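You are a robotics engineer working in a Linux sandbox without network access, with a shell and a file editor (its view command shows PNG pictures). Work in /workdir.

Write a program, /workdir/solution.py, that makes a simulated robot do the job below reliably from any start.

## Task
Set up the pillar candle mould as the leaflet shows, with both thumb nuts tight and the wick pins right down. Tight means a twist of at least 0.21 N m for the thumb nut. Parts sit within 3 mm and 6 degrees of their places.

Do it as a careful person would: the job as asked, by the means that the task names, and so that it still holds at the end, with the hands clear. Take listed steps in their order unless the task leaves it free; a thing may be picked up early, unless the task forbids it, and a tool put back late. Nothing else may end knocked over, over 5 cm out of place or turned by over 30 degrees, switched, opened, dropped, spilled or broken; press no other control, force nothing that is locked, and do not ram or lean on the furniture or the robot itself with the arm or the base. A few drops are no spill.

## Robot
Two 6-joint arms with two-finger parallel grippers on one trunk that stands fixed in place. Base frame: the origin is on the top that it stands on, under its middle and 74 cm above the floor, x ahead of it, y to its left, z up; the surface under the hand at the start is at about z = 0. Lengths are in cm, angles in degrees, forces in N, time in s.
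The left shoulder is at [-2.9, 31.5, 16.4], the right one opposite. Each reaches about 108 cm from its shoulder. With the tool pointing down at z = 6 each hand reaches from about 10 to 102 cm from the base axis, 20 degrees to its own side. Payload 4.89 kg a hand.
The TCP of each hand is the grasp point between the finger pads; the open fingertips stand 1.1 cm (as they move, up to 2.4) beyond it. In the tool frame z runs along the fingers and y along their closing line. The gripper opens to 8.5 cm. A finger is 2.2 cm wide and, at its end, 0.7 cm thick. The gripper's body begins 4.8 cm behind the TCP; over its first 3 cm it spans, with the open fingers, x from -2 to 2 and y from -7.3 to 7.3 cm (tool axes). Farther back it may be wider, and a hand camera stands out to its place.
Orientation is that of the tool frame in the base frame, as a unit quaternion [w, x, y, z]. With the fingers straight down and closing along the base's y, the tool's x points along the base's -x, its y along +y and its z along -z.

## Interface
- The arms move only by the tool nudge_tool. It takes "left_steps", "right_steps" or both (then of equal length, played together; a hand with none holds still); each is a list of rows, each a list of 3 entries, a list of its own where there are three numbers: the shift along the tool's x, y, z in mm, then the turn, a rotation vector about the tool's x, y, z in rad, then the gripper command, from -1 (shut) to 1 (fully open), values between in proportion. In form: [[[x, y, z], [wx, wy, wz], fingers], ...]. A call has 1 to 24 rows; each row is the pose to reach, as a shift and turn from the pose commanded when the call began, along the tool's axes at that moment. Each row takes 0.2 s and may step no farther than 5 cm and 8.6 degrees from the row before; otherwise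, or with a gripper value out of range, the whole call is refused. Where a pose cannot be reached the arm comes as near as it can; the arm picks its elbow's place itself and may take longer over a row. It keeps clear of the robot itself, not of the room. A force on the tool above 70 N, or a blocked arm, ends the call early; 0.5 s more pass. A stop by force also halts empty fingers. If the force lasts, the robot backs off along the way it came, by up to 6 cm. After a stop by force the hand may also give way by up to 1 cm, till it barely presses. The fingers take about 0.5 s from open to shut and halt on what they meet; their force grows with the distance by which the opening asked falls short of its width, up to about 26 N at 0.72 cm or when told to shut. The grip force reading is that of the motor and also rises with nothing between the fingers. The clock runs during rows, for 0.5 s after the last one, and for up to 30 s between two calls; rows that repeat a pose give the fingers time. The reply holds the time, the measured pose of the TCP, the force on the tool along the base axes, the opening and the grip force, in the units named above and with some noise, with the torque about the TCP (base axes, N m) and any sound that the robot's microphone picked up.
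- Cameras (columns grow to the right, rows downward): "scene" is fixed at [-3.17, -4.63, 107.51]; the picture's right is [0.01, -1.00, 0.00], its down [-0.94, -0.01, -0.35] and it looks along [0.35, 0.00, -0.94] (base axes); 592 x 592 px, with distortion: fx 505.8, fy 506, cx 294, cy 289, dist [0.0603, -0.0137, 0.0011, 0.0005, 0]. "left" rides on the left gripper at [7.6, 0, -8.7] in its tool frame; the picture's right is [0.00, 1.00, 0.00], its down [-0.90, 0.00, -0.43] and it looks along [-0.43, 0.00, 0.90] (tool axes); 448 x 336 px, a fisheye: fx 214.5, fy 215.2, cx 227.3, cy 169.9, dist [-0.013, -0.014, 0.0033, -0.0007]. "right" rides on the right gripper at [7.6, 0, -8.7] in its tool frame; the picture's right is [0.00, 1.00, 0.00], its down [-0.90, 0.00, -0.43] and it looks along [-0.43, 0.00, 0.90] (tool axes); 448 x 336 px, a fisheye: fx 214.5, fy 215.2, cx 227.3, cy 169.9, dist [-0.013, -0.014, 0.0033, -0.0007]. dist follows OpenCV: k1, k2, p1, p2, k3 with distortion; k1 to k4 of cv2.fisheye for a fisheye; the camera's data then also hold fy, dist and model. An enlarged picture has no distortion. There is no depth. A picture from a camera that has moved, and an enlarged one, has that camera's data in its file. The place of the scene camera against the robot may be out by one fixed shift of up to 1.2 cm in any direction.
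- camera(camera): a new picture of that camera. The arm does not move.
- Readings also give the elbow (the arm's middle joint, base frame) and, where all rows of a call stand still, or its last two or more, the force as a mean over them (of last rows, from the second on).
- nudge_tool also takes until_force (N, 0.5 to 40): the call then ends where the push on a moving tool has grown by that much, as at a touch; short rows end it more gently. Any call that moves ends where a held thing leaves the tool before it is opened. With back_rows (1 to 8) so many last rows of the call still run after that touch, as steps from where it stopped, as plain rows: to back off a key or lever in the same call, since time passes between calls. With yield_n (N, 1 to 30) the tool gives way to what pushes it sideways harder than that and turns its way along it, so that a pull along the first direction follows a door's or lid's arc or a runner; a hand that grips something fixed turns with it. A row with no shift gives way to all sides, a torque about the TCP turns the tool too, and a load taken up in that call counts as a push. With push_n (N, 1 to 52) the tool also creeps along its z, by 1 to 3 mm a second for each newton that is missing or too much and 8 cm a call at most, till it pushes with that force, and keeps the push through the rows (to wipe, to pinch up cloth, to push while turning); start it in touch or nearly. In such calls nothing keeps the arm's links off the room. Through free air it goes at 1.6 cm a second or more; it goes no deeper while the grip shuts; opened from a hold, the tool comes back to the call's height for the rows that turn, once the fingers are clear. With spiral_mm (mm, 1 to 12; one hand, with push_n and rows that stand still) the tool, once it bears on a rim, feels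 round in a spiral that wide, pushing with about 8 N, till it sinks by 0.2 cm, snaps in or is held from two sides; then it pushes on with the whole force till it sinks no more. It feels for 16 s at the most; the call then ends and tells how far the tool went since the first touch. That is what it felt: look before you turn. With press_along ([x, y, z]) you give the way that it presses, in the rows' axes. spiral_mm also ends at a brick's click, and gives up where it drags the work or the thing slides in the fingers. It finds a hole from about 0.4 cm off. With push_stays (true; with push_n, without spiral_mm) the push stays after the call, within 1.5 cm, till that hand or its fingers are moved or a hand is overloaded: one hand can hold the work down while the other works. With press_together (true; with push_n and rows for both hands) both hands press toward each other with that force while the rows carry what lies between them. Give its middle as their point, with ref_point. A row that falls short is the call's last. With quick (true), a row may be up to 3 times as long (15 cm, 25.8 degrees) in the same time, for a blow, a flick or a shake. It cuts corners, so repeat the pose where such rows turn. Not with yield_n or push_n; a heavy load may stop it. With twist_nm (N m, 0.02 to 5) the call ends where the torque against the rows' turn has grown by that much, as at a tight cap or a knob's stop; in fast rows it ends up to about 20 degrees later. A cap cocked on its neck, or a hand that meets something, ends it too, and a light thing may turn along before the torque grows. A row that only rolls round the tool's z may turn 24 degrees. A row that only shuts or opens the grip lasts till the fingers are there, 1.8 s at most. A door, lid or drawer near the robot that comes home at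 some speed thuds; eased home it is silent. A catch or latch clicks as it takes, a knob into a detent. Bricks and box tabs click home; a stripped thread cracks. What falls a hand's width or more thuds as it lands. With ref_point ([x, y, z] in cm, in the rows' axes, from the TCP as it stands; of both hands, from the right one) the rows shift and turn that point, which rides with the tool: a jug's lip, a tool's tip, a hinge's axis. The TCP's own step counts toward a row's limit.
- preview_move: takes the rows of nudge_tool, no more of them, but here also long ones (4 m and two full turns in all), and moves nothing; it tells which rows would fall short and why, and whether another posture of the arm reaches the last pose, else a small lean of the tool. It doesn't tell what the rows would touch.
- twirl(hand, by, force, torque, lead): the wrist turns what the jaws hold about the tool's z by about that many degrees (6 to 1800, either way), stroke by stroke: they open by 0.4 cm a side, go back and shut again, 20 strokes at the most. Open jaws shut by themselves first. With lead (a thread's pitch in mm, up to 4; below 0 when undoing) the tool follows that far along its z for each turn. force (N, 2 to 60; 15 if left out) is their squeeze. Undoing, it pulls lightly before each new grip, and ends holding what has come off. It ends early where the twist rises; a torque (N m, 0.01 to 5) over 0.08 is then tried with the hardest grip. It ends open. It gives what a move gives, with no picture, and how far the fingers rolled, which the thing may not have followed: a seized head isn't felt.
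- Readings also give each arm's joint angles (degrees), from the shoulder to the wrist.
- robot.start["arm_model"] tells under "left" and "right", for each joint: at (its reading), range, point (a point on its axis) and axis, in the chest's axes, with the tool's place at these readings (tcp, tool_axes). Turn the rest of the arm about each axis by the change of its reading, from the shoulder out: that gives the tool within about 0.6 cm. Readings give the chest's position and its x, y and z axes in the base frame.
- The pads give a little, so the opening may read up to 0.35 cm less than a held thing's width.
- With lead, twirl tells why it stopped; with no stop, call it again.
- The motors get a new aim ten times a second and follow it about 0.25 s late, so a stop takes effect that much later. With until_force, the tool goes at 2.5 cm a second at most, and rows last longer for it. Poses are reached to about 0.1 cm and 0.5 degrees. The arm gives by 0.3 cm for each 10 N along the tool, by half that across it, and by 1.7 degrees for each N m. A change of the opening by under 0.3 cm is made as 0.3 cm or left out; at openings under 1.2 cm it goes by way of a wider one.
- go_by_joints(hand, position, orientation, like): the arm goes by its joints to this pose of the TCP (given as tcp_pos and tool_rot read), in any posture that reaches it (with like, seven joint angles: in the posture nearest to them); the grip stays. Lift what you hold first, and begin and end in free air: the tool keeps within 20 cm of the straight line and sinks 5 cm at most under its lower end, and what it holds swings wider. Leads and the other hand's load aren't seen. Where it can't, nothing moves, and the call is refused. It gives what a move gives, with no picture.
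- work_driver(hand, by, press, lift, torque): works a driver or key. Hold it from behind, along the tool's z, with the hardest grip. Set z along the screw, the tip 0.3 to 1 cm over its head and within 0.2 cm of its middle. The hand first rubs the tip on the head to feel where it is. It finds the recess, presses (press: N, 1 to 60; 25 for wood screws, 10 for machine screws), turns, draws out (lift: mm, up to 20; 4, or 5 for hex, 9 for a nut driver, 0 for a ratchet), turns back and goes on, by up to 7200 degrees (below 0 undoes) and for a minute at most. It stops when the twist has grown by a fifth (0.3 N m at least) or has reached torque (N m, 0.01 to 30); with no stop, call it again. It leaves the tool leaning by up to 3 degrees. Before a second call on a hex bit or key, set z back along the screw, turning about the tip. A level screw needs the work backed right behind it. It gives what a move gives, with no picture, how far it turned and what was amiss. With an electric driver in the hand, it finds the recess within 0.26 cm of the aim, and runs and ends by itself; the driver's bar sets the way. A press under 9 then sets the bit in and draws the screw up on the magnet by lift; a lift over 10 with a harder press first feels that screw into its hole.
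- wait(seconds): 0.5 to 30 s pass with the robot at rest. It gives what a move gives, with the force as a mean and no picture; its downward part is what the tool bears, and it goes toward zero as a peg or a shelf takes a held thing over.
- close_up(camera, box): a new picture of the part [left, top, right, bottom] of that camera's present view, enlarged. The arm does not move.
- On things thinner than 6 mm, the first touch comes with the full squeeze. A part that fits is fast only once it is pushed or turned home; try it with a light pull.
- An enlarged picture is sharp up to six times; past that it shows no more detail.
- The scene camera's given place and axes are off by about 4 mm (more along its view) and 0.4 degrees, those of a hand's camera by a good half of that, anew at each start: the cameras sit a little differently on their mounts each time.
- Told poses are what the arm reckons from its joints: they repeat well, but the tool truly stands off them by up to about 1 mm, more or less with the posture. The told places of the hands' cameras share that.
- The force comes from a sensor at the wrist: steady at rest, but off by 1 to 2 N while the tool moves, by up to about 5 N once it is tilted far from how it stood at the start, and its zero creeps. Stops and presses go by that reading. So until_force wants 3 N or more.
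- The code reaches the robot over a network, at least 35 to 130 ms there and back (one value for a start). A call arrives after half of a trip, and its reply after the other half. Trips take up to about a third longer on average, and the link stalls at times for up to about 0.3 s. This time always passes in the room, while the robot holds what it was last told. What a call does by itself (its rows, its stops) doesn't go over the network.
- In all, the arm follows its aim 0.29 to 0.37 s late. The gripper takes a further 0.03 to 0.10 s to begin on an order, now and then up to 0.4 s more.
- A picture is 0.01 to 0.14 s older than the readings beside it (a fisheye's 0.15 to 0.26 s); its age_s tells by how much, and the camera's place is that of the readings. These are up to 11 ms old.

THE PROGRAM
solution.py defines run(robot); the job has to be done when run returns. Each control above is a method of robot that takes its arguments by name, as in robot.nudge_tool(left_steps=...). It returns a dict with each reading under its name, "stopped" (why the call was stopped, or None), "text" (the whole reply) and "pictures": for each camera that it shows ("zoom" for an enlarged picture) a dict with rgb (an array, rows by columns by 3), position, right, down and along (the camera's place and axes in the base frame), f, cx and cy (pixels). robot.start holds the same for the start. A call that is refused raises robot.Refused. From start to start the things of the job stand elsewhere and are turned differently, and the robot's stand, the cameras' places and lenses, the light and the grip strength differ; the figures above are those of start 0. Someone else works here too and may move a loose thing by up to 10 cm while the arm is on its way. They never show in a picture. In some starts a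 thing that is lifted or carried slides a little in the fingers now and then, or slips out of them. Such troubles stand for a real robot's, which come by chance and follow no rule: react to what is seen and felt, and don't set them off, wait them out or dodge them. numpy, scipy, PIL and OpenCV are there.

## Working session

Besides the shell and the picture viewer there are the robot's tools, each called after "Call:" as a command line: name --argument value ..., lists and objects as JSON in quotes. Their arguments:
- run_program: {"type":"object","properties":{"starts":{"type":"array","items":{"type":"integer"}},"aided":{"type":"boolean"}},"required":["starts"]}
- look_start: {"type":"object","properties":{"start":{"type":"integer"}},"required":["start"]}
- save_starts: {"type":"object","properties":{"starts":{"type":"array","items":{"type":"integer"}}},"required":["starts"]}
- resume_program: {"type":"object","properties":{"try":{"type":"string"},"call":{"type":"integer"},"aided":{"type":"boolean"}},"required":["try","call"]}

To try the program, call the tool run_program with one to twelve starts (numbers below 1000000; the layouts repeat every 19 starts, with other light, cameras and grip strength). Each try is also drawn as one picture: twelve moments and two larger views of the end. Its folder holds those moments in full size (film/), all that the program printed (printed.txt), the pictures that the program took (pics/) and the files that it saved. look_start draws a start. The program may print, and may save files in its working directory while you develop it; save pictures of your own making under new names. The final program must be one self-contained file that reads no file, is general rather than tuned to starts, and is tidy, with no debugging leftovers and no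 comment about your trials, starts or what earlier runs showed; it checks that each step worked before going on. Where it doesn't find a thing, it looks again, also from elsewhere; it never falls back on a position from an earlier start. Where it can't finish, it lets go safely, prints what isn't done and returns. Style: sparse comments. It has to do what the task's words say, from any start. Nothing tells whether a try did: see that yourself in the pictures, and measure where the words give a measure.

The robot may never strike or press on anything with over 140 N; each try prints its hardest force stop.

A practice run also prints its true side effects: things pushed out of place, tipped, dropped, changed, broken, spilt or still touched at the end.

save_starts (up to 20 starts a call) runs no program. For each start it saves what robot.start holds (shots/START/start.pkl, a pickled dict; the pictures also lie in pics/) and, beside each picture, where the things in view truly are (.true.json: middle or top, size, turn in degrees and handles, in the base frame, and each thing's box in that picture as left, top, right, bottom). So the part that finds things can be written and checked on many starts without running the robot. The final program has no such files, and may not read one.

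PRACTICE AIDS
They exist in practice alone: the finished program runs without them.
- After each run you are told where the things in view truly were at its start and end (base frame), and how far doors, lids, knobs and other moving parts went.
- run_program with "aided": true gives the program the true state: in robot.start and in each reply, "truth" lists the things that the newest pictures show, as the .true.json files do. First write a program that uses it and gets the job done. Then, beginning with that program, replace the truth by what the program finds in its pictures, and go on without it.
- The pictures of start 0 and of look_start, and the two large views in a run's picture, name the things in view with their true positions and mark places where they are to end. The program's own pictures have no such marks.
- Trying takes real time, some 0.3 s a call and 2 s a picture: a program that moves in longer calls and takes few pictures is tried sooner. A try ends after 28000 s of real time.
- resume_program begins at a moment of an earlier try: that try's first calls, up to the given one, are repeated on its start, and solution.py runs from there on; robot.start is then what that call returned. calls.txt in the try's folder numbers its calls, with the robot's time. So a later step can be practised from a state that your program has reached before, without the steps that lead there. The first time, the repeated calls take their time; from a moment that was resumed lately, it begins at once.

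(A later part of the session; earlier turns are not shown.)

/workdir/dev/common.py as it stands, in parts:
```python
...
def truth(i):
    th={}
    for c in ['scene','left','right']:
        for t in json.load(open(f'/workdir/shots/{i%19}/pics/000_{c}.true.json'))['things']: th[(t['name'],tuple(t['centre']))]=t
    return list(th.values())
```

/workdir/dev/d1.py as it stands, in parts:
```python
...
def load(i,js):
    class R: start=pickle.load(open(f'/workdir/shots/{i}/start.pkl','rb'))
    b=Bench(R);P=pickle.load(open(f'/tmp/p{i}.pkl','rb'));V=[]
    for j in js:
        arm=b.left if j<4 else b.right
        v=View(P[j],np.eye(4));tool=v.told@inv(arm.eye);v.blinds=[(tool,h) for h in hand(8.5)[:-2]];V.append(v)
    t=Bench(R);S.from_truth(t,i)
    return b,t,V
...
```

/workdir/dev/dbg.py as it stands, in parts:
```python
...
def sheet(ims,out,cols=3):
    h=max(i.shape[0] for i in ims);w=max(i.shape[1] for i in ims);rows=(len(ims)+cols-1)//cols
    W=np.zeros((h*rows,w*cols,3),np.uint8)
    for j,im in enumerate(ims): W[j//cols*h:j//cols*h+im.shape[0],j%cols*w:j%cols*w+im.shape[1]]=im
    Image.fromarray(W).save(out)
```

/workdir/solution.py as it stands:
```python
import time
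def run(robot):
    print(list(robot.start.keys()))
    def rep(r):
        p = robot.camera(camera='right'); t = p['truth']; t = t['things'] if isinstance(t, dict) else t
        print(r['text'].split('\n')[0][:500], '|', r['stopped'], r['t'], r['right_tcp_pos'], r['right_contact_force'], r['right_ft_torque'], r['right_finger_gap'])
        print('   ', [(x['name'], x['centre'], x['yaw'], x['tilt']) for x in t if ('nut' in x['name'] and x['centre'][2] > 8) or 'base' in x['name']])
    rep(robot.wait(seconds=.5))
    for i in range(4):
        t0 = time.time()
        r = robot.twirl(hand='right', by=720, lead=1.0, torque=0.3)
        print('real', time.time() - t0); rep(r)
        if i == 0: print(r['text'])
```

```bash
cd /workdir/dev; cat p6_find.py p7_bench.py x_aid.py x6.py
```

```text
# ---------------------------------------------------------------- finding

class Sketch:
    """A wide view boiled down to where edges of each direction, and each hue, are near."""

    SHRINK, WAYS = 2, 12

    def __init__(self, view):
        self.view = view
        gx, gy = [cv2.Sobel(view.tone, -1, *d, scale=1 / 8) for d in ((1, 0), (0, 1))]
        way = (gx * gx - gy * gy).sum(2) + 2j * (gx * gy).sum(2)
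        way = cv2.GaussianBlur(np.dstack([way.real, way.imag]), (0, 0), 1.5)
        size, way = norm(way, axis=2), np.arctan2(way[..., 1], way[..., 0])
        strength = size / (size + (0.8 * EDGE) ** 2)
        height, width = size.shape
        uv = np.mgrid[:height:8, :width:8][::-1].reshape(2, -1).T
        rays = np.c_[(uv - [view.picture["cx"], view.picture["cy"]]) / view.f, np.ones(len(uv))]
        free = view.clear(apply(view.camera, 25 * rays)).reshape(-1, len(range(0, width, 8)))
        free = cv2.erode(free.astype(np.uint8), np.ones((3, 3)))
        self.free = self.small(np.kron(free, np.ones((8, 8)))[:height, :width] * view.picture.get("valid", 1))
        layers = []
        for k in range(self.WAYS):
            layer = strength * np.maximum(np.cos(way - 2 * np.pi * k / self.WAYS), 0) ** 2
            layer = cv2.dilate(self.small(layer), cv2.getStructuringElement(cv2.MORPH_ELLIPSE, (5, 5)))
            layers.append(cv2.GaussianBlur(layer, (0, 0), 1.2))
        busy = cv2.blur(np.mean(layers, axis=0), (15, 15))
        self.layers = (np.array(layers) - busy) * self.free
        self.hsv = cv2.cvtColor(self.small(view.rgb / 255), cv2.COLOR_RGB2HSV)

    def small(self, image):
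        return cv2.resize(image.astype(np.float32), None, fx=1 / self.SHRINK, fy=1 / self.SHRINK,
                          interpolation=cv2.INTER_AREA)

    def cells(self, points):
        uv = self.view.project(points) / self.SHRINK + 0.25
        return (uv[..., 1].clip(0, self.free.shape[0] - 1).astype(int),
                uv[..., 0].clip(0, self.free.shape[1] - 1).astype(int))

    def tinted(self, colour):
        hue, tolerance, saturation = colour
        off = np.abs((self.hsv[..., 0] - hue + 180) % 360 - 180)
        mask = (off < tolerance) & (self.hsv[..., 1] > saturation) & (self.hsv[..., 2] > 0.15)
        mask |= (self.hsv[..., 2] > 0.95) & (self.hsv[..., 1] < saturation)     # glare
        mask = cv2.morphologyEx(mask.astype(np.float32), cv2.MORPH_OPEN, np.ones((2, 2)))
        return cv2.dilate(mask, np.ones((7, 7))) * self.free

    def support(self, shape, T, offsets, count=48):
        """For the shape at T shifted by each small offset: the edges found, and the share in sight."""
        rows = shape.seen(apply(inv(T), self.view.camera[:3, 3]), shape.sparse)
        if not len(rows):
            return np.zeros((2, len(offsets)))
        total = np.cumsum(rows[:, 13])
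        rows = rows[np.searchsorted(total, (np.arange(count) + 0.5) / count * total[-1])]
        points = apply(T, rows[:, :3])
        du, dv = (self.view.project(points + 0.01 * rows[:, 3:6] @ T[:3, :3].T) - self.view.project(points)).T
        ways = np.round(np.arctan2(du, -dv) / np.pi * self.WAYS).astype(int) % self.WAYS
        v, u = self.cells(points + offsets[:, None])
        return np.array([self.layers[ways, v, u].mean(1), self.free[v, u].mean(1)])


def stances(thing, tilt):
    """Poses with the middle over the origin that cover the ways to rest with this tilt."""
    if tilt % 180 == 0:
        yaws, rolls = np.arange(0, 360 / thing.fold, min(20, 50 / norm(thing.bounds.half[:2]))), [0]
    elif tilt < 80:
        yaws, rolls = range(0, 360, 45), np.arange(0, 360 / thing.fold, 30)
    else:
        yaws, rolls = np.arange(0, 180 if thing.flips else 360, min(20, 50 / norm(thing.bounds.half))), [0]
    for yaw, roll, floor in product(yaws, rolls, thing.floors):
        T = turn(Z, yaw) @ turn(X, tilt) @ turn(Z, roll) @ pose(-thing.bounds.centre)
        yield shift(z=floor - apply(T, thing.bounds.points)[:, 2].min()) @ T


def candidates(thing, sketches, grid, tilt, count):
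    """The likeliest poses of a thing whose middle is over one of these points."""
    masks = [s.tinted(thing.colour) for s in sketches] if thing.colour else None
    found = []
    for T in stances(thing, tilt):
        spots = grid
        if masks:
            cells = [s.cells(grid + apply(T, thing.solids[-1][0].centre)) for s in sketches]
            hits = sum(m[c] for m, c in zip(masks, cells))
            spots = grid[hits > 0.55 * sum(s.free[c] for s, c in zip(sketches, cells))]
        blocks = np.floor(spots[:, :2] / 14) @ [1, 100]
        for block in np.unique(blocks):
            near = spots[blocks == block]
            centre = near.mean(0)
            edges, sight = sum(s.support(thing.shape, pose(centre) @ T, near - centre) for s in sketches)
            merit = edges / (sight + 0.5)
            for _ in range(3):
                k = np.argmax(merit)
                found.append((merit[k], pose(near[k]) @ T))
                merit[norm(near - near[k], axis=1) < 2.5] = -1
    chosen = []
    for merit, T in sorted(found, key=lambda f: -f[0]):
        if merit > 0.12 and len(chosen) < count and not any(thing.alike(T, P, 1.2, 14) for P in chosen):
            chosen.append(T)
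    return chosen


def spot(thing, sketches, area, others):
    """The best pose for a thing in the area (x0, x1, y0, y1) beside the others, and its score."""
    grid = np.mgrid[area[0]:area[1]:0.6, area[2]:area[3]:0.6, :1].reshape(3, -1).T
    for t in others:
        for hull, _ in t.solids:
            if t.name == thing.name or not t.flat:
                level = apply(t.pose, hull.centre)[2] * Z
                grid = grid[hull.distance(apply(inv(t.pose), grid + level)) > 0.4]
    views = [s.view for s in sketches]
    blinds = [(t.pose, h) for t in others for h, _ in t.solids if t.width]
    spread = (0.5, 0.5, 0.5, 8, 8, 8) if thing.width else (0.5, 0.5, 0.1, 0.1, 0.1, 3)
    best = (None, 0.0)
    for tilt in (0, *thing.tilts):
        if best[1] > 0.62 and not thing.colour:
            break
        for T in candidates(thing, sketches, grid, tilt, 3 if thing.colour else 8):
            T, quality = fit(thing.shape, T, views, spread, (0.8, 0.4, 0.15), blinds)
            if quality > best[1] - 0.15:
                best = max(best, fit(thing.shape, T, views, spread, (0.4, 0.15), blinds), key=lambda f: f[1])
    return best


# ---------------------------------------------------------------- handling

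HOVER = 6.0     # how far the hand stands off a grip while it looks
PLAY = 1.2      # how much wider than a thing the fingers open


def grip_for(thing, pitch):
    """The thing's pose in the tool frame when the hand takes it with this lean."""
    corner = 0.9 * np.clip(pitch / 30, -1, 1)
    rise = (1.1 - abs(corner)) * np.sin(np.radians(abs(pitch)))
    return inv(upright((0, 0, thing.low + rise), 0, pitch) @ shift(corner, 0, -tip(thing.width)))


class Bench:
    """What stands where, and the ways to move among it."""

    def __init__(self, robot):
        self.arms = self.left, self.right = Arm(robot, "left"), Arm(robot, "right")
        self.base, self.bar = make_base(), make_bar()
        self.seals = [make_seal(*m[:3]) for m in MOULDS]
        self.tubes = [make_tube(*m[:3]) for m in MOULDS]
        self.nuts = [make_nut() for _ in STUDS]
        self.pins = [make_pin() for _ in MOULDS]
        self.boards = [make_board(), make_board()]
        self.props = [*self.boards, make_leaflet(), make_basket()]
        self.parts = [*self.seals, *self.tubes, self.bar, *self.nuts, *self.pins]

    def other(self, arm):
        return self.right if arm is self.left else self.left

    def known(self, but=()):
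        return [t for t in (self.base, *self.parts, *self.props) if t.pose is not None and t not in but]

    def blinds(self, *but):
        return [(t.pose, h) for t in self.known(but) for h, _ in t.solids]

    def solids(self, arm, *but):
        things = [(t.pose, h, 0.05 if t.seated else margin)
                  for t in self.known((arm.load, *but)) for h, margin in t.solids]
        return FIXTURES + things + self.other(arm).solids()

    def route(self, arm, B):
        """A free way to the tool pose B, as low as may be."""
        A, solids = arm.tool, self.solids(arm)
        load = arm.load and (arm.load, arm.grip)
        extra = next((e for e in (0.8, 0.4, 0, -0.4) if arm.clearance([A, B], solids, load=load, extra=e) >= 0), None)
        if extra is None:
            return None
        home = upright(arm.linkage.shoulder * [1, 0.4, 0] + [28, 0, 0])
        for detour in (False, True):
            for lift in (0, 2, 4, 7, 10, 14, 19, 25):
                level = min(A[2, 3], B[2, 3]) + lift
                ends = [shift(z=max(0, level - T[2, 3])) @ T for T in (A, B)]
                stops = [A, ends[0], *[shift(z=level) @ home] * detour, ends[1], B]
                path = [T for P, Q in zip(stops, stops[1:]) for T in arm.swing(P, Q)]
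                if arm.clearance(path, solids, load=load, extra=extra) >= 0:
                    return path
        return None

    def travel(self, arm, B):
        path = self.route(arm, B)
        if path is None:
            raise Mishap(f"no free way for the {arm.side} arm")
        arm.follow(path, 2.5 if arm.load else 4.0)

    def ease(self, arm, thing, T, grip, solids, back):
        """How good a tool pose is for taking or leaving a thing at T; below zero it isn't free."""
        tool = T @ inv(grip)
        way = [tool @ shift(z=-k) for k in np.arange(0, back + 0.5)] + [shift(z=3) @ tool]
        room = arm.clearance(way, solids, thing.width + PLAY)
        return min(room, arm.clearance([tool], solids, thing.width)) if room >= 0 else room

    def best(self, arm, thing, places, grip, tries=40):
        """Of these poses of a thing, the one where the hand does best with this grip."""
        options = []
        for T in places:
            tool = T @ inv(grip)
            q = arm.linkage.joints(tool)
            if q is not None and tool[2, 2] < -0.45:
                options.append((angle(tool[:3, 2], -Z) / 20 + (abs(q[5]) / 150) ** 2, T))
        solids, found = self.solids(arm, thing), (np.inf, None)
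        for cost, T in sorted(options, key=lambda o: o[0])[:tries]:
            if cost > found[0]:
                break
            room = self.ease(arm, thing, T, grip, solids, HOVER)
            if room >= 0:
                found = min(found, (cost + 1 / (room + 0.5) - 1 / 3.5, T), key=lambda o: o[0])
        return found

    def watch(self, arm, thing, spread, reaches=(0.6, 0.25, 0.1), axes=np.eye(3), but=()):
        """Look at a thing where it is expected; gives its pose and the score of the fit."""
        view = arm.look(thing, thing.pose, reaches[0] + 0.2)
        squash = np.diag([1, min(1, arm.gap / thing.width) if thing is arm.load and thing in self.seals else 1, 1, 1])
        T, quality = fit(thing.shape, thing.pose @ squash, [view], spread, reaches, self.blinds(thing, *but), axes)
        note('watch', self, arm, thing, view, T, quality)
        return T @ inv(squash), quality

    def calibrate(self, arm):
        """Find how the hand camera sits, from views of the base with the wrist rolled."""
        at = np.r_[self.base.pose[:2, 3].clip((24, -12), (36, 12)), 24]
        views = []
        for yaw in (0, 100, -100) if arm is self.left else (0, -100, 100):
            self.travel(arm, upright(at, yaw))
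            arm.rest()
            views.append(arm.look(self.base, self.base.pose))
        T, mount, quality = fit_mount(self.base.shape, self.base.pose, views, self.blinds(self.base))
        note('mount', self, arm, self.base, views, T, quality)
        if quality < 0.35:
            raise Mishap("the base isn't where it was")
        self.base.pose, arm.mount = T, mount


# ---- dev only
import pickle, time, os
from PIL import Image
np.set_printoptions(precision=2, suppress=True, linewidth=170)
LOG = dict(n=0, truth=None, t=0)
def things_of(r):
    t = r.get('truth')
    return (t['things'] if isinstance(t, dict) else t) or []
class Spy:
    def __init__(s, robot):
        s.r = robot; s.start = robot.start; s.Refused = robot.Refused; s.calls = 0
    def __getattr__(s, name):
        def f(**k):
            r = getattr(s.r, name)(**k); s.calls += 1; LOG['call'] = s.calls
            if 'truth' in r: LOG['truth'] = things_of(r)
            LOG['t'] = r.get('t', LOG['t'])
            if name in ('twirl',) or r.get('stopped') or 'push_n' in k or 'twist_nm' in k:
                say('   ', name, {a: b for a, b in k.items() if 'steps' not in a and a != 'press_along'}, '->', r.get('stopped'), '|', r['text'].split('\nt:')[0][:400].replace('\n', ' ') if name == 'twirl' or 'spiral_mm' in k else '', r.get('sound', ''), r.get('sounds', ''))
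            return r
        return f
def say(*a):
    with open('log.txt', 'a') as f: print(f"[{LOG.get('call')} {LOG['t']:.0f}s]", *a, file=f)
def show(T): return f"({T[0,3]:.2f},{T[1,3]:.2f},{T[2,3]:.2f}) yaw {heading(T):.1f} tilt {angle(T[:3,2],Z):.1f}"
def note(what, bench, arm, thing, view, T, q):
    LOG['n'] += 1
    views = view if isinstance(view, list) else [view]
    tr = [t for t in (LOG['truth'] or []) if 'centre' in t and thing.name.split()[0] in t['name'] and thing.name.split()[-1] in t['name']]
    mid = apply(T, thing.bounds.centre)
    e = min((mid - t['centre'] for t in tr), key=norm) if tr else ''
    say(f"#{LOG['n']}", what, arm.side, thing.name, show(T), f'q={q:.2f}', 'moved', np.array(apart(thing.pose, T)) if thing.pose is not None else '', 'err', e,
        ('mount', untwist(views[0].mount) * [1, 1, 1, 57, 57, 57]) if what == 'mount' else '')
    for j, v in enumerate(views):
        im = np.ascontiguousarray(v.rgb.copy()); t = trace(thing.shape, T, v, 0, bench.blinds(thing))
        if t:
            for p, s in zip(t['uv'], agreement(t['offset'], t['strength'])):
                cv2.circle(im, (int(p[0] * 16), int(p[1] * 16)), 18, (0, 255, 0) if s > .4 else (255, 0, 0), -1, cv2.LINE_AA, 4)
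        Image.fromarray(im).save(f"v{LOG['n']:03d}_{j}.jpg", quality=85)
def from_truth(b, start):
    import json
    th = {}
    for c in ['scene', 'left', 'right']:
        for t in json.load(open(f'/workdir/shots/{start}/pics/000_{c}.true.json'))['things']:
            if 'centre' in t: th[(t['name'], tuple(t['centre']))] = t
    for t in th.values():
        name = t['name'].replace(' mould tube', ' tube')
        if 'board' in name: name = 'board'
        name = {'mould leaflet': 'leaflet', 'laundry basket': 'basket'}.get(name, name)
        for k in (b.base, *b.parts, *b.props):
            if k.name == name and k.pose is None:
                yaw = t['yaw'] + (180 if k is b.base else 90 if k in b.props else 0)
                k.pose = pose(t['centre']) @ turn(Z, yaw) @ pose(-k.bounds.centre)
                if k in b.props: k.pose[2, 3] = 0
                break
def run(robot):
    robot = Spy(robot)
    b = Bench(robot); from_truth(b, 0)
    L, R = b.arms
    b.travel(R, upright((32, -42, 34)))
    b.calibrate(L)
    def take(arm, thing):
        for pitch in (0, 10, -10, 20, -20, 30, -30):
            grip = grip_for(thing, pitch)
            cost, T = b.best(arm, thing, [thing.pose @ S for S in thing.twins], grip)
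            if T is not None: break
        thing.pose = T; say('take', thing.name, cost, pitch)
        arm.opening = thing.width + PLAY
        b.travel(arm, T @ inv(grip) @ shift(z=-HOVER)); arm.rest()
        thing.pose, q = b.watch(arm, thing, (.4,.4,.2,2,2,5 if thing.fold < 20 else 0))
        if q < .45:
            robot.camera(camera=arm.side)
            t = min((t for t in LOG['truth'] if t['name'].replace(' mould', '') == thing.name), key=lambda t: norm(t['centre'] - thing.middle))
            thing.pose = pose(t['centre']) @ turn(Z, t['yaw']) @ pose(-thing.bounds.centre); arm.go(shift(z=8) @ arm.tool)
            return take(arm, thing)
        thing.pose = shift(*thing.pose[:3,3]) @ turn(Z, heading(thing.pose))
        arm.go(thing.pose @ inv(grip) @ shift(z=-3))
        arm.feel(thing.pose @ inv(grip)); arm.rest()
        thing.pose, q = b.watch(arm, thing, (.2,.2,.1,1,1,2 if thing.fold < 20 else 0))
        arm.go(shift(*thing.pose[:3,3]) @ turn(Z, heading(thing.pose)) @ inv(grip))
        arm.fingers(0); say('gap', arm.gap, arm.force)
        arm.load, arm.grip = thing, grip
        arm.go(shift(z=3) @ arm.tool, 1.5)
    def inhand(arm):
        thing = arm.load; thing.pose = arm.tool @ arm.grip
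        thing.pose, q = b.watch(arm, thing, (.3,.1,.3,1.5,4,1.5 if thing.fold < 20 else 0), axes=arm.tool[:3,:3])
        g = inv(arm.tool) @ thing.pose
        say('   grip change', untwist(inv(arm.grip) @ g) * [1,1,1,57,57,57]); arm.grip = g
    def put(arm, thing, ref, seat, entry, force):
        grip = arm.grip
        cost, T = b.best(arm, thing, [ref.pose @ seat @ S for S in thing.twins[:thing.fold]], grip)
        seat = inv(ref.pose) @ T; say('put', thing.name, cost)
        b.travel(arm, shift(z=entry + 2) @ T @ inv(grip))
        for h in (entry + .4, entry + .3):
            arm.rest(); inhand(arm)
            ref.pose, q = b.watch(arm, ref, (.3,.3,.1,.2,.2,1))
            arm.go(shift(z=h) @ ref.pose @ seat @ inv(arm.grip))
        arm.rest(); say('off', (arm.tool @ arm.grip - ref.pose @ seat)[:3,3], arm.force)
        arm.feel(shift(z=-.4) @ ref.pose @ seat @ inv(arm.grip))
        say('felt', (arm.tool @ arm.grip - ref.pose @ seat)[:3,3], arm.force)
        if force:
            arm.press(-Z, force)
            say('pressed', (arm.tool @ arm.grip - ref.pose @ seat)[:3,3], arm.force)
        return seat
    def leave(arm, ref, seat):
        thing = arm.load
        arm.fingers(thing.width + PLAY); say('opened', arm.tool[:3,3], arm.force); arm.load = None; thing.seated = True
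        arm.go(shift(z=5) @ arm.tool, 1.5); arm.rest()
        thing.pose = ref.pose @ seat
        thing.pose, q = b.watch(arm, thing, (.2,.2,.3,3,3,3)); thing.pose = ref.pose @ seat
    for thing, m in zip(b.seals, MOULDS):
        take(L, thing); leave(L, b.base, put(L, thing, b.base, shift(m[3], 0, PLATE - RECESS), RECESS, 15))
    for thing, m in zip(b.tubes, MOULDS):
        take(L, thing); leave(L, b.base, put(L, thing, b.base, shift(m[3], 0, RIM - TUBE), 1.4, 15))
    b.travel(L, upright((34, 46, 34)))
    b.calibrate(R)
    take(R, b.bar); leave(R, b.base, put(R, b.bar, b.base, shift(0, 0, RIM), STUD - RIM, 8))
    thing = b.nuts[0]
    take(R, thing); seat = put(R, thing, b.base, shift(STUDS[0], 0, RIM + BAR), 1.5, 0)
    say('ready to twirl')
    pickle.dump(dict(poses=[t.pose for t in (b.base, *b.parts, *b.props)], mounts=[a.mount for a in b.arms], grip=R.grip), open('state.pkl', 'wb'))
```

```bash
cd /workdir; cat dev/common.py dev/dbg.py dev/d1.py dev/d2.py dev/mkp.py dev/vs.py dev/x5.py dev/x4a.py dev/x_core.py; ls runs runs/* | head -120; ls /tmp/*.pkl
```

```text
import types,pickle,sys,glob,json,time
S=types.ModuleType('S');exec(compile(''.join(open(f).read() for f in sorted(glob.glob('/workdir/dev/p[0-9]*.py'))),'/workdir/solution.py','exec'),S.__dict__)
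globals().update({k:v for k,v in S.__dict__.items() if not k.startswith('__')})
from dbg import *
np.set_printoptions(precision=2,suppress=True,linewidth=170)
def panos(run):
    fs=sorted(glob.glob(f'/workdir/runs/{run}/pics/*zoom.png'))
    return [stitch([loadpic(f) for f in fs[i:i+6]]) for i in range(0,len(fs),6)]
def truth(i):
    th={}
    for c in ['scene','left','right']:
        for t in json.load(open(f'/workdir/shots/{i%19}/pics/000_{c}.true.json'))['things']: th[(t['name'],tuple(t['centre']))]=t
    return list(th.values())
import cv2,numpy as np,json,glob
from PIL import Image
def loadpic(f):
    d=json.load(open(f[:-4]+'.json'));d['rgb']=np.array(Image.open(f).convert('RGB'));return d
def overlay(S,view,items,k=2,R=1.5):
    im=cv2.resize(view.rgb,None,fx=k,fy=k,interpolation=cv2.INTER_CUBIC)
    for shape,T in items:
        t=S.trace(shape,T,view,0)
        if not t: continue
        a=S.agreement(t['offset'],t['strength'])
        for p,s in zip(t['uv'],a):
            cv2.circle(im,(int(((p[0]+.5)*k-.5)*16),int(((p[1]+.5)*k-.5)*16)),int(16*R),(0,255,0) if s>.4 else (255,0,0),-1,cv2.LINE_AA,4)
    return im
def sheet(ims,out,cols=3):
    h=max(i.shape[0] for i in ims);w=max(i.shape[1] for i in ims);rows=(len(ims)+cols-1)//cols
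    W=np.zeros((h*rows,w*cols,3),np.uint8)
    for j,im in enumerate(ims): W[j//cols*h:j//cols*h+im.shape[0],j%cols*w:j%cols*w+im.shape[1]]=im
    Image.fromarray(W).save(out)
from common import *
exec(open('/workdir/dev/x_aid.py').read(),S.__dict__)
def load(i,js):
    class R: start=pickle.load(open(f'/workdir/shots/{i}/start.pkl','rb'))
    b=Bench(R);P=pickle.load(open(f'/tmp/p{i}.pkl','rb'));V=[]
    for j in js:
        arm=b.left if j<4 else b.right
        v=View(P[j],np.eye(4));tool=v.told@inv(arm.eye);v.blinds=[(tool,h) for h in hand(8.5)[:-2]];V.append(v)
    t=Bench(R);S.from_truth(t,i)
    return b,t,V
if __name__=='__main__':
  for i in map(int,sys.argv[1:]):
    b,t,V=load(i,(0,1,2));T,m,q=fit_mount(b.base.shape,t.base.pose,V,[])
    t0=time.time();K=[Sketch(v) for v in V];print(i,'mount q',round(q,2),'sk',round(time.time()-t0,1))
    for th,area,tilts,ks in [(t.base,(18,46,-18,24),[0],K[:1])]+[(x,(10,54,5,62),[0,*x.tilts[:1]],K) for x in t.seals+t.tubes]+[(t.boards[0],(24,44,12,46),[0],K),(t.props[2],(50,68,-14,14),[0],K),(t.props[3],(50,70,30,55),[0],K)]:
        t0=time.time();C=candidates(th,ks,area,tilts,5);t1=time.time()
        o=[]
        for mer,T in C:
            T,q=fit(th.shape,T,[k.view for k in ks],(.5,.5,.4,5,5,8) if th.width else (.5,.5,.1,.1,.1,3),(.8,.4,.15))
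            d=norm((apply(T,th.bounds.centre)-th.middle)[:2]) if th.pose is not None else -1
            o.append(f'{mer:.2f}/{q:.2f}/{d:.1f}/{angle(T[:3,2],Z):.0f}')
        print(f'  {th.name:15s} {t1-t0:.1f}s {time.time()-t1:.1f}s',' '.join(o))
from d1 import *
for i in map(int,sys.argv[1:]):
    b,t,V=load(i,(0,1,2,4,5));fit_mount(b.base.shape,t.base.pose,V[:3],[])
    _,_,W=load(i,(4,5,6));fit_mount(b.base.shape,t.base.pose,W,[])
    K=[Sketch(v) for v in V[:3]];R=[Sketch(v) for v in W[:2]];o=[];t0=time.time()
    for th,area,ks in [(b.base,(18,46,-18,24),K[:1]),(b.props[2],(50,68,-14,14),K),(b.props[3],(50,70,30,55),K),(b.boards[0],(24,44,12,46),K)]+[(x,(8,56,0,64),K) for x in b.seals+b.tubes]+[(b.boards[1],(24,44,-46,-12),R)]+[(x,(8,56,-64,0),R) for x in [b.bar]+b.nuts+b.pins]:
        T,q=spot(th,ks,area,b.known());th.pose=T
        d=min([norm(th.middle-x.middle) for x in t.known() if x.name==th.name]+[9.9]) if T is not None else -1
        o.append(f'{th.name[:2]}{th.name.split()[-1][:2]} {q:.2f}/{d:.1f}/{angle(T[:3,2],Z) if T is not None else 0:.0f}')
    print(i,round(time.time()-t0),' '.join(o),flush=True)
from common import *
for i in (0,1,3,5,7,10,12,14,15,16):
    pickle.dump(panos(f'007_start{i}'),open(f'/tmp/p{i}.pkl','wb'))
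import sys,glob
sys.path.insert(0,'/workdir/dev')
from dbg import *
run=glob.glob('/workdir/runs/'+sys.argv[1])[-1];ims=[]
H=int(sys.argv[2])
for n in sys.argv[3:]:
    for f in sorted(glob.glob(f'{run}/v{int(n):03d}_*.jpg')):
        im=np.array(Image.open(f));k=H/max(im.shape[:2]);im=cv2.resize(im,None,fx=k,fy=k,interpolation=cv2.INTER_AREA);cv2.putText(im,n,(4,18),0,.6,(255,255,0),2);ims.append(im)
sheet(ims,'/tmp/a.png',min(len(ims),max(1,1400//H)))
def run(robot):
    L,R=A(robot,'left'),A(robot,'right')
    for a in (L,R): a.go(upright([*a.aim[:2,3],38]))
    R.go(upright([30,-50,35]))
    def tube():
        for c in ('scene','left'):
            r=robot.camera(camera=c);tr=r['truth'];tr=tr['things'] if isinstance(tr,dict) else tr
            t=[t for t in tr if t['name']=='round mould tube']
            if t: return np.array(t[0]['centre']),t[0]['tilt']
        return None
    for j2,j3 in ((20,55),(0,90),(-20,110),(-40,125)):
        first=None
        for j1 in (10,-15,*range(-25,-72,-5)):
            L.go(L.K.chain([j1,j2,j3,j2+j3,90,j1+80])[0]);t=tube()
            if t is None: continue
            first=t[0] if first is None else first
            if norm(t[0]-first)>.05 or t[1]>0: print('moved at j1,j2',j1,j2,first,t);break
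        else: print('free at j2',j2,first,t)
        L.go(L.K.chain([10,j2,j3,j2+j3,90,90])[0])
    for T in (upright([35,10,33],60),upright([40,20,30],-60,15)):
        L.go(T)
        for k in range(4):
            r=robot.wait(seconds=.5);L.read(r);z=robot.close_up(camera='left',box=[100,100,200,200])['pictures']['zoom']
            c=inv(L.aim)@pose(z['position'],np.c_[z['right'],z['down'],z['along']]);print(untwist(inv(T)@L.aim).round(3),c[:3,3].round(2),c[:3,2].round(3))
import pickle
class A:
    def __init__(s,robot,side):
        s.r=robot;s.side=side;s.K=Linkage(robot.start,side);s.read(robot.start)
    def read(s,r):
        q=r[s.side+'_tool_rot'];s.aim=pose(r[s.side+'_tcp_pos'],Rotation.from_quat([*q[1:],q[0]]).as_matrix())
    def follow(s,path):
        for i in range(0,len(path),24):
            rows=[untwist(inv(s.aim)@T) for T in path[i:i+24]]
            r=s.r.nudge_tool(**{s.side+'_steps':[[list(map(float,d[:3]*10)),list(map(float,d[3:])),1] for d in rows]})
            s.aim=path[i:i+24][-1]
            if r['stopped']: print('STOP',r['stopped']);s.read(r);return
    def go(s,T):
        a,b=s.K.joints(s.aim),s.K.joints(T)
        fine=[s.K.chain(a+(b-a)*t)[0] for t in np.linspace(0,1,30)]
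        c=max(max(apart(p,q)[0]/4.5,apart(p,q)[1]/8) for p,q in zip(fine,fine[1:]));n=int(c*29)+1
        s.follow([s.K.chain(a+(b-a)*t)[0] for t in np.linspace(0,1,n+1)[1:]])
    def survey(s,T):
        s.go(T);aim=s.aim;s.read(s.r.wait(seconds=.7))
        for y in (0,130):
            for x in (10,144,278):
                z=s.r.close_up(camera=s.side,box=[x,y,x+160,y+160])['pictures']['zoom']
        c=inv(s.aim)@pose(z['position'],np.c_[z['right'],z['down'],z['along']])
        if s.r.start['left_tcp_pos'][0]==38.68: print(s.side,np.round(apart(aim,s.aim),2),c[:3,3].round(2),c[:3,2].round(4))
import numpy as np, cv2, pickle, time
from scipy.spatial.transform import Rotation as Rot
def T_(R=np.eye(3),p=(0,0,0)):
    T=np.eye(4);T[:3,:3]=R;T[:3,3]=p;return T
def rz(a): return Rot.from_euler('z',a,degrees=True).as_matrix()
def ry(a): return Rot.from_euler('y',a,degrees=True).as_matrix()
def rx(a): return Rot.from_euler('x',a,degrees=True).as_matrix()
DOWN=np.diag([-1.,1,-1])
def down(p,yaw=0,pitch=0): return T_(rz(yaw)@DOWN@ry(pitch),p)
class Arm:
    def __init__(s,robot,side):
        s.r=robot;s.side=side;s.last=robot.start;s.g=1.0
    def pose(s):
        q=s.last[s.side+'_tool_rot'];return T_(Rot.from_quat([*q[1:],q[0]]).as_matrix(),s.last[s.side+'_tcp_pos'])
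    def rows(s,T,step=4.,turn=8.,g=None):
        D=np.linalg.inv(s.pose())@T;w=Rot.from_matrix(D[:3,:3]).as_rotvec()
        n=int(max(1,np.ceil(np.linalg.norm(D[:3,3])/step),np.ceil(np.degrees(np.linalg.norm(w))/turn)))
        return [[list(map(float,D[:3,3]*10*k/n)),list(map(float,w*k/n)),s.g] for k in range(1,n+1)]
    def move(s,T,step=4.,turn=8.,**kw):
        while True:
            rows=s.rows(T,step,turn)
            s.last=s.r.nudge_tool(**{s.side+'_steps':rows[:24]},**kw)
            if s.last['stopped']: print('STOP',s.last['stopped'])
            if len(rows)<=24 or s.last['stopped']: break
        return s.last
    def grip(s,g,n=1):
        s.g=g;s.last=s.r.nudge_tool(**{s.side+'_steps':[[[0,0,0],[0,0,0],g]]*n});return s.last
    def cam(s):
        s.pic=s.r.camera(camera=s.side)['pictures'][s.side];return s.pic
    def zoom(s,P,rad):
        c=s.r.start['pictures'][s.side]
        C=s.pose()@T_(np.array([[0,1,0],[-.9022,0,-.4312],[-.4312,0,.9022]]).T,[7.6,0,-8.7])
        q=C[:3,:3].T@(np.array(P,float)-C[:3,3]);d=np.linalg.norm(q)
        r=np.hypot(q[0],q[1]);th=np.arctan2(r,q[2]);k=c['dist']
        td=th*(1+k[0]*th**2+k[1]*th**4+k[2]*th**6+k[3]*th**8)
        u=c['cx']+c['f']*td*q[0]/r;v=c['cy']+c['fy']*td*q[1]/r;h=c['f']*rad/d
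        box=[int(max(0,u-h)),int(max(0,v-h)),int(min(448,u+h)),int(min(336,v+h))]
        z=s.r.close_up(camera=s.side,box=box)['pictures']['zoom']
        return z
    def lookat(s,P,dist,yaw,pitch=0,off=0):
        R=rz(yaw)@DOWN@ry(pitch)
        a=np.radians(25.5+off);d=R@np.array([-np.sin(a),0,np.cos(a)])
        return T_(R,np.array(P)-d*dist-R@np.array([7.6,0,-8.7]))
runs:
002_start2
003_start0
004_start0
005_start0
006_start0
007_start0
007_start1
007_start10
007_start12
007_start14
007_start15
007_start16
007_start3
007_start5
007_start7
008_start11
008_start9
009_start0
010_start0
011_start0
012_start0
013_start0

runs/002_start2:
calls.txt
film
film.png
pics
printed.txt
solution.py

runs/003_start0:
calls.txt
film
film.png
pics
printed.txt
solution.py

runs/004_start0:
calls.txt
film
film.png
pics
printed.txt
solution.py

runs/005_start0:
calls.txt
film
film.png
log.pkl
pics
printed.txt
solution.py

runs/006_start0:
calls.txt
film
film.png
log.pkl
pics
printed.txt
solution.py

runs/007_start0:
calls.txt
film
film.png
pics
printed.txt
solution.py

runs/007_start1:
calls.txt
film
film.png
pics
printed.txt
solution.py

runs/007_start10:
calls.txt
film
film.png
pics
printed.txt
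solution.py

runs/007_start12:
calls.txt
film
film.png
pics
printed.txt
solution.py

runs/007_start14:
calls.txt
film
film.png
pics
printed.txt
solution.py

runs/007_start15:
calls.txt
film
film.png
pics
printed.txt
solution.py

runs/007_start16:
calls.txt
film
film.png
pics
printed.txt
/tmp/p0.pkl
/tmp/p1.pkl
/tmp/p10.pkl
/tmp/p12.pkl
/tmp/p14.pkl
/tmp/p15.pkl
/tmp/p16.pkl
/tmp/p3.pkl
/tmp/p5.pkl
/tmp/p7.pkl
```

View /workdir/start0/pics/000_scene.png

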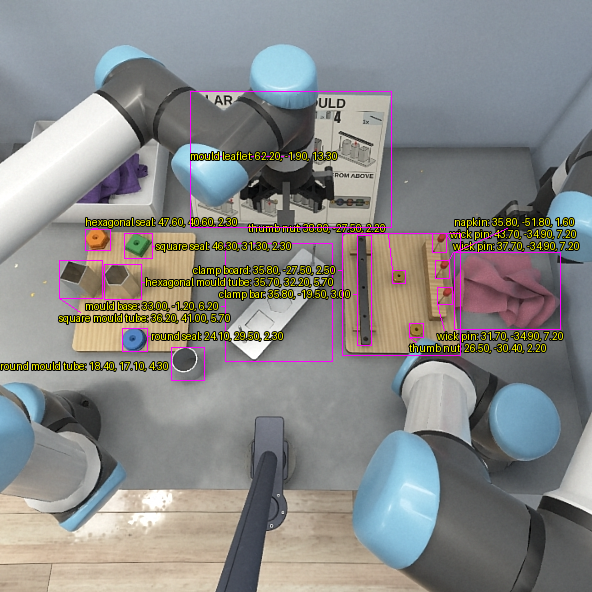

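```bash
cd /workdir/dev; cat > /tmp/l.py <<'E'
from common import *
for i in range(19):
    o=[]
    for t in sorted(truth(i),key=lambda t:t['name']):
        c=t['centre'];n=t['name']
        if 'pin' in n or 'leaflet' in n: continue
        n=''.join(w[:2] for w in n.replace('mould ','').split()) if any(k in n for k in ('seal','tube','nut','board','bar','base')) and 'basket' not in n else n
        o.append(f"{n}({c[0]:.0f},{c[1]:.0f},{c[2]:.1f}"+(f" y{t['yaw']:.0f}" if n in('ba','clbo','tubo') else '')+(f" T{t['tilt']:.0f}" if t.get('tilt',0)>2 else '')+(f" sz{t['size']}" if len(n)>4 and 'basket' not in n else '')+")")
    print(i,' '.join(o))
E
PYTHONPATH=. python3 /tmp/l.py; python3 - <<'E'
import sys;sys.path.insert(0,'/workdir/dev')
from dbg import *
ims=[cv2.resize(np.array(Image.open(f'/workdir/shots/{i}/pics/000_scene.png').convert('RGB')),(380,380),interpolation=cv2.INTER_AREA) for i in range(19)]
for i,im in enumerate(ims): cv2.putText(im,str(i),(4,22),0,.8,(255,255,0),2)
sheet(ims,'/tmp/a.png',5)
E
```

```text
Traceback (most recent call last):
  File "/tmp/l.py", line 1, in <module>
    from common import *
  File "/workdir/dev/common.py", line 2, in <module>
    S=types.ModuleType('S');exec(compile(''.join(open(f).read() for f in sorted(glob.glob('/workdir/dev/p[0-9]*.py'))),'/workdir/solution.py','exec'),S.__dict__)
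                            ~~~~^^^^^^^^^^^^^^^^^^^^^^^^^^^^^^^^^^^^^^^^^^^^^^^^^^^^^^^^^^^^^^^^^^^^^^^^^^^^^^^^^^^^^^^^^^^^^^^^^^^^^^^^^^^^^^^^^^^^^^^^^^^^^^^^^
  File "/workdir/solution.py", line 4, in <module>
    def rep(r):
    ^^^^^^
ModuleNotFoundError: No module named 'cv2'
```

View /tmp/a.png

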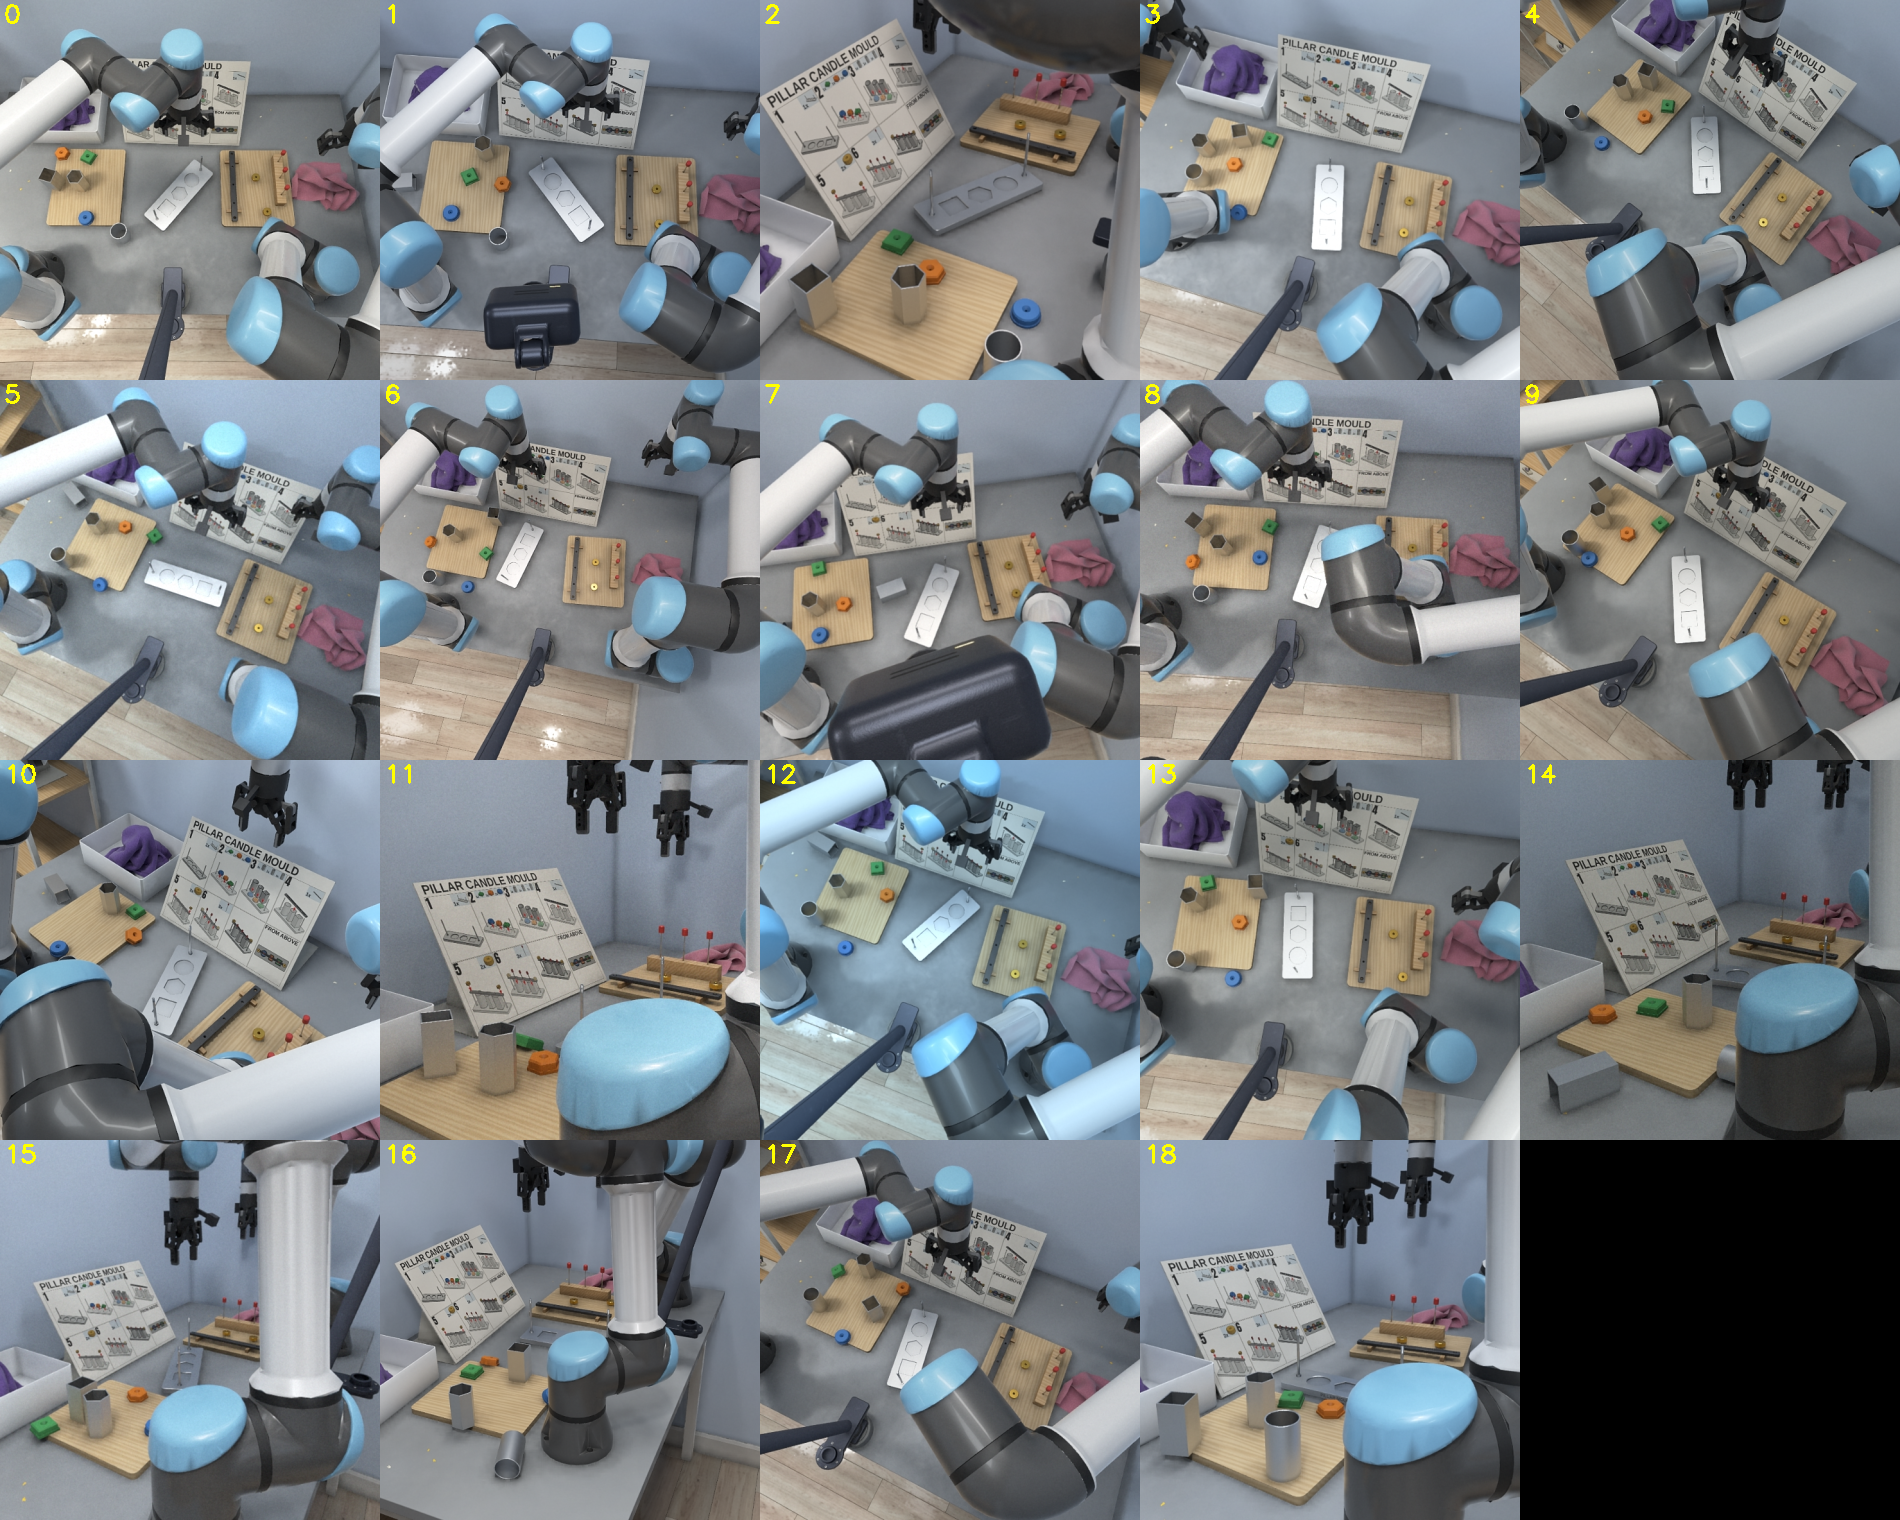

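```bash
cd /workdir/dev; cp /tmp/l.py l.py; python3 l.py; python3 - <<'E'
import pickle
s=pickle.load(open('/workdir/shots/0/start.pkl','rb'))
print(s.keys()); print(s['arm_model']['left']['range'], s['arm_model']['right']['range'])
for i in range(19):
    s=pickle.load(open(f'/workdir/shots/{i}/start.pkl','rb'))
    print(i,s['left_tcp_pos'],s['left_joint angles'],s['right_tcp_pos'],s['right_joint angles'][0],s['chest position'])
E
```

```text
dict_keys(['stopped', 'text', 't', 'left_tcp_pos', 'left_tool_rot', 'left_contact_force', 'left_ft_torque', 'left_finger_gap', 'left_finger_force', 'left_joint angles', 'left_elbow', 'right_tcp_pos', 'right_tool_rot', 'right_contact_force', 'right_ft_torque', 'right_finger_gap', 'right_finger_force', 'right_joint angles', 'right_elbow', 'chest position', 'chest axes', 'pictures', 'arm_model'])
[[-170.0, 170.0], [-95.0, 112.0], [0.0, 0.0], [2.0, 164.0], [-66.0, 273.0], [-170.0, 170.0], [-175.0, 175.0]] [[-170.0, 170.0], [-95.0, 112.0], [0.0, 0.0], [2.0, 164.0], [-66.0, 273.0], [-170.0, 170.0], [-175.0, 175.0]]
0 [38.68, -3.19, 33.56] [40.2, 6.7, 0.0, 84.5, 91.2, 89.9, 40.3] [35.08, -43.8, 30.05] -30.9 [-0.01, -0.0, 16.4]
1 [38.64, -4.1, 37.87] [41.0, 7.9, 0.0, 76.9, 84.8, 90.0, 41.0] [36.35, -42.74, 36.29] -27.7 [-0.0, 0.0, 16.41]
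2 [38.44, -5.65, 35.19] [42.3, 9.3, 0.0, 79.2, 88.4, 90.0, 42.3] [51.28, -28.17, 27.18] 0.5 [-0.01, 0.0, 16.4]
3 [45.91, 42.2, 32.53] [-19.9, -15.8, 0.0, 106.6, 90.8, 90.0, -19.9] [32.46, -45.75, 37.52] -38.2 [0.02, -0.02, 16.39]
4 [46.81, -7.96, 36.34] [38.8, 19.4, 0.0, 64.6, 84.0, 89.9, 38.9] [40.78, -45.04, 34.68] -27.6 [0.0, 0.02, 16.41]
5 [38.68, -3.48, 35.9] [40.4, 7.0, 0.0, 80.7, 87.7, 90.0, 40.4] [51.33, -28.23, 27.17] 0.5 [0.01, -0.0, 16.41]
6 [54.17, 14.67, 30.03] [15.6, 6.5, 0.0, 90.0, 96.4, 90.0, 15.6] [65.33, -28.19, 30.04] 0.4 [0.0, -0.0, 16.38]
7 [38.38, -6.14, 32.56] [42.7, 9.9, 0.0, 82.3, 92.2, 90.0, 42.8] [34.37, -44.4, 27.89] -32.8 [-0.01, 0.0, 16.4]
8 [38.71, -3.16, 34.35] [40.2, 6.7, 0.0, 83.5, 90.2, 89.9, 40.2] [24.62, -64.14, 34.11] -77.4 [-0.0, -0.0, 16.39]
9 [47.4, -1.7, 27.16] [33.7, 13.7, 0.0, 85.6, 99.3, 90.0, 33.7] [46.77, -51.23, 30.78] -31.5 [0.01, 0.02, 16.39]
10 [56.06, -0.33, 35.35] [28.4, 20.9, 0.0, 64.0, 84.8, 90.0, 28.4] [36.11, -43.0, 29.86] -28.5 [-0.01, 0.0, 16.4]
11 [38.78, -3.18, 36.25] [40.2, 6.8, 0.0, 80.4, 87.3, 90.0, 40.2] [48.07, -53.9, 29.72] -33.7 [-0.0, 0.01, 16.39]
12 [47.45, -2.39, 28.65] [34.2, 14.1, 0.0, 82.9, 97.0, 90.0, 34.3] [33.91, -49.37, 33.15] -42.4 [0.01, 0.01, 16.4]
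13 [55.86, -5.24, 31.34] [32.2, 25.4, 0.0, 63.6, 88.9, 90.0, 32.2] [36.53, -42.61, 32.12] -27.2 [0.0, 0.03, 16.4]
14 [38.1, -7.45, 37.31] [43.9, 11.4, 0.0, 73.6, 84.9, 90.0, 43.9] [36.11, -52.97, 35.07] -44.7 [-0.01, 0.01, 16.4]
15 [38.22, -6.53, 31.78] [43.1, 10.3, 0.0, 83.0, 93.3, 90.0, 43.1] [42.94, -59.98, 33.03] -45.0 [0.0, 0.01, 16.41]
16 [38.55, -5.32, 37.27] [42.0, 9.1, 0.0, 76.3, 85.6, 90.0, 42.1] [33.95, -49.39, 36.47] -42.5 [0.0, -0.01, 16.41]
17 [46.6, -9.09, 27.64] [39.7, 20.5, 0.0, 75.9, 96.5, 90.0, 39.6] [50.32, -51.96, 29.64] -29.9 [-0.01, -0.0, 16.4]
18 [38.48, -4.69, 30.45] [41.5, 8.5, 0.0, 87.0, 95.5, 90.0, 41.5] [42.63, -50.79, 34.22] -34.4 [-0.0, -0.0, 16.4]Traceback (most recent call last):
  File "/workdir/dev/l.py", line 8, in <module>
    o.append(f"{n}({c[0]:.0f},{c[1]:.0f},{c[2]:.1f}"+(f" y{t['yaw']:.0f}" if n in('ba','clbo','tubo') else '')+(f" T{t['tilt']:.0f}" if t.get('tilt',0)>2 else '')+(f" sz{t['size']}" if len(n)>4 and 'basket' not in n else '')+")")
                                                                                                                                                                          ~^^^^^^^^
KeyError: 'size'
```

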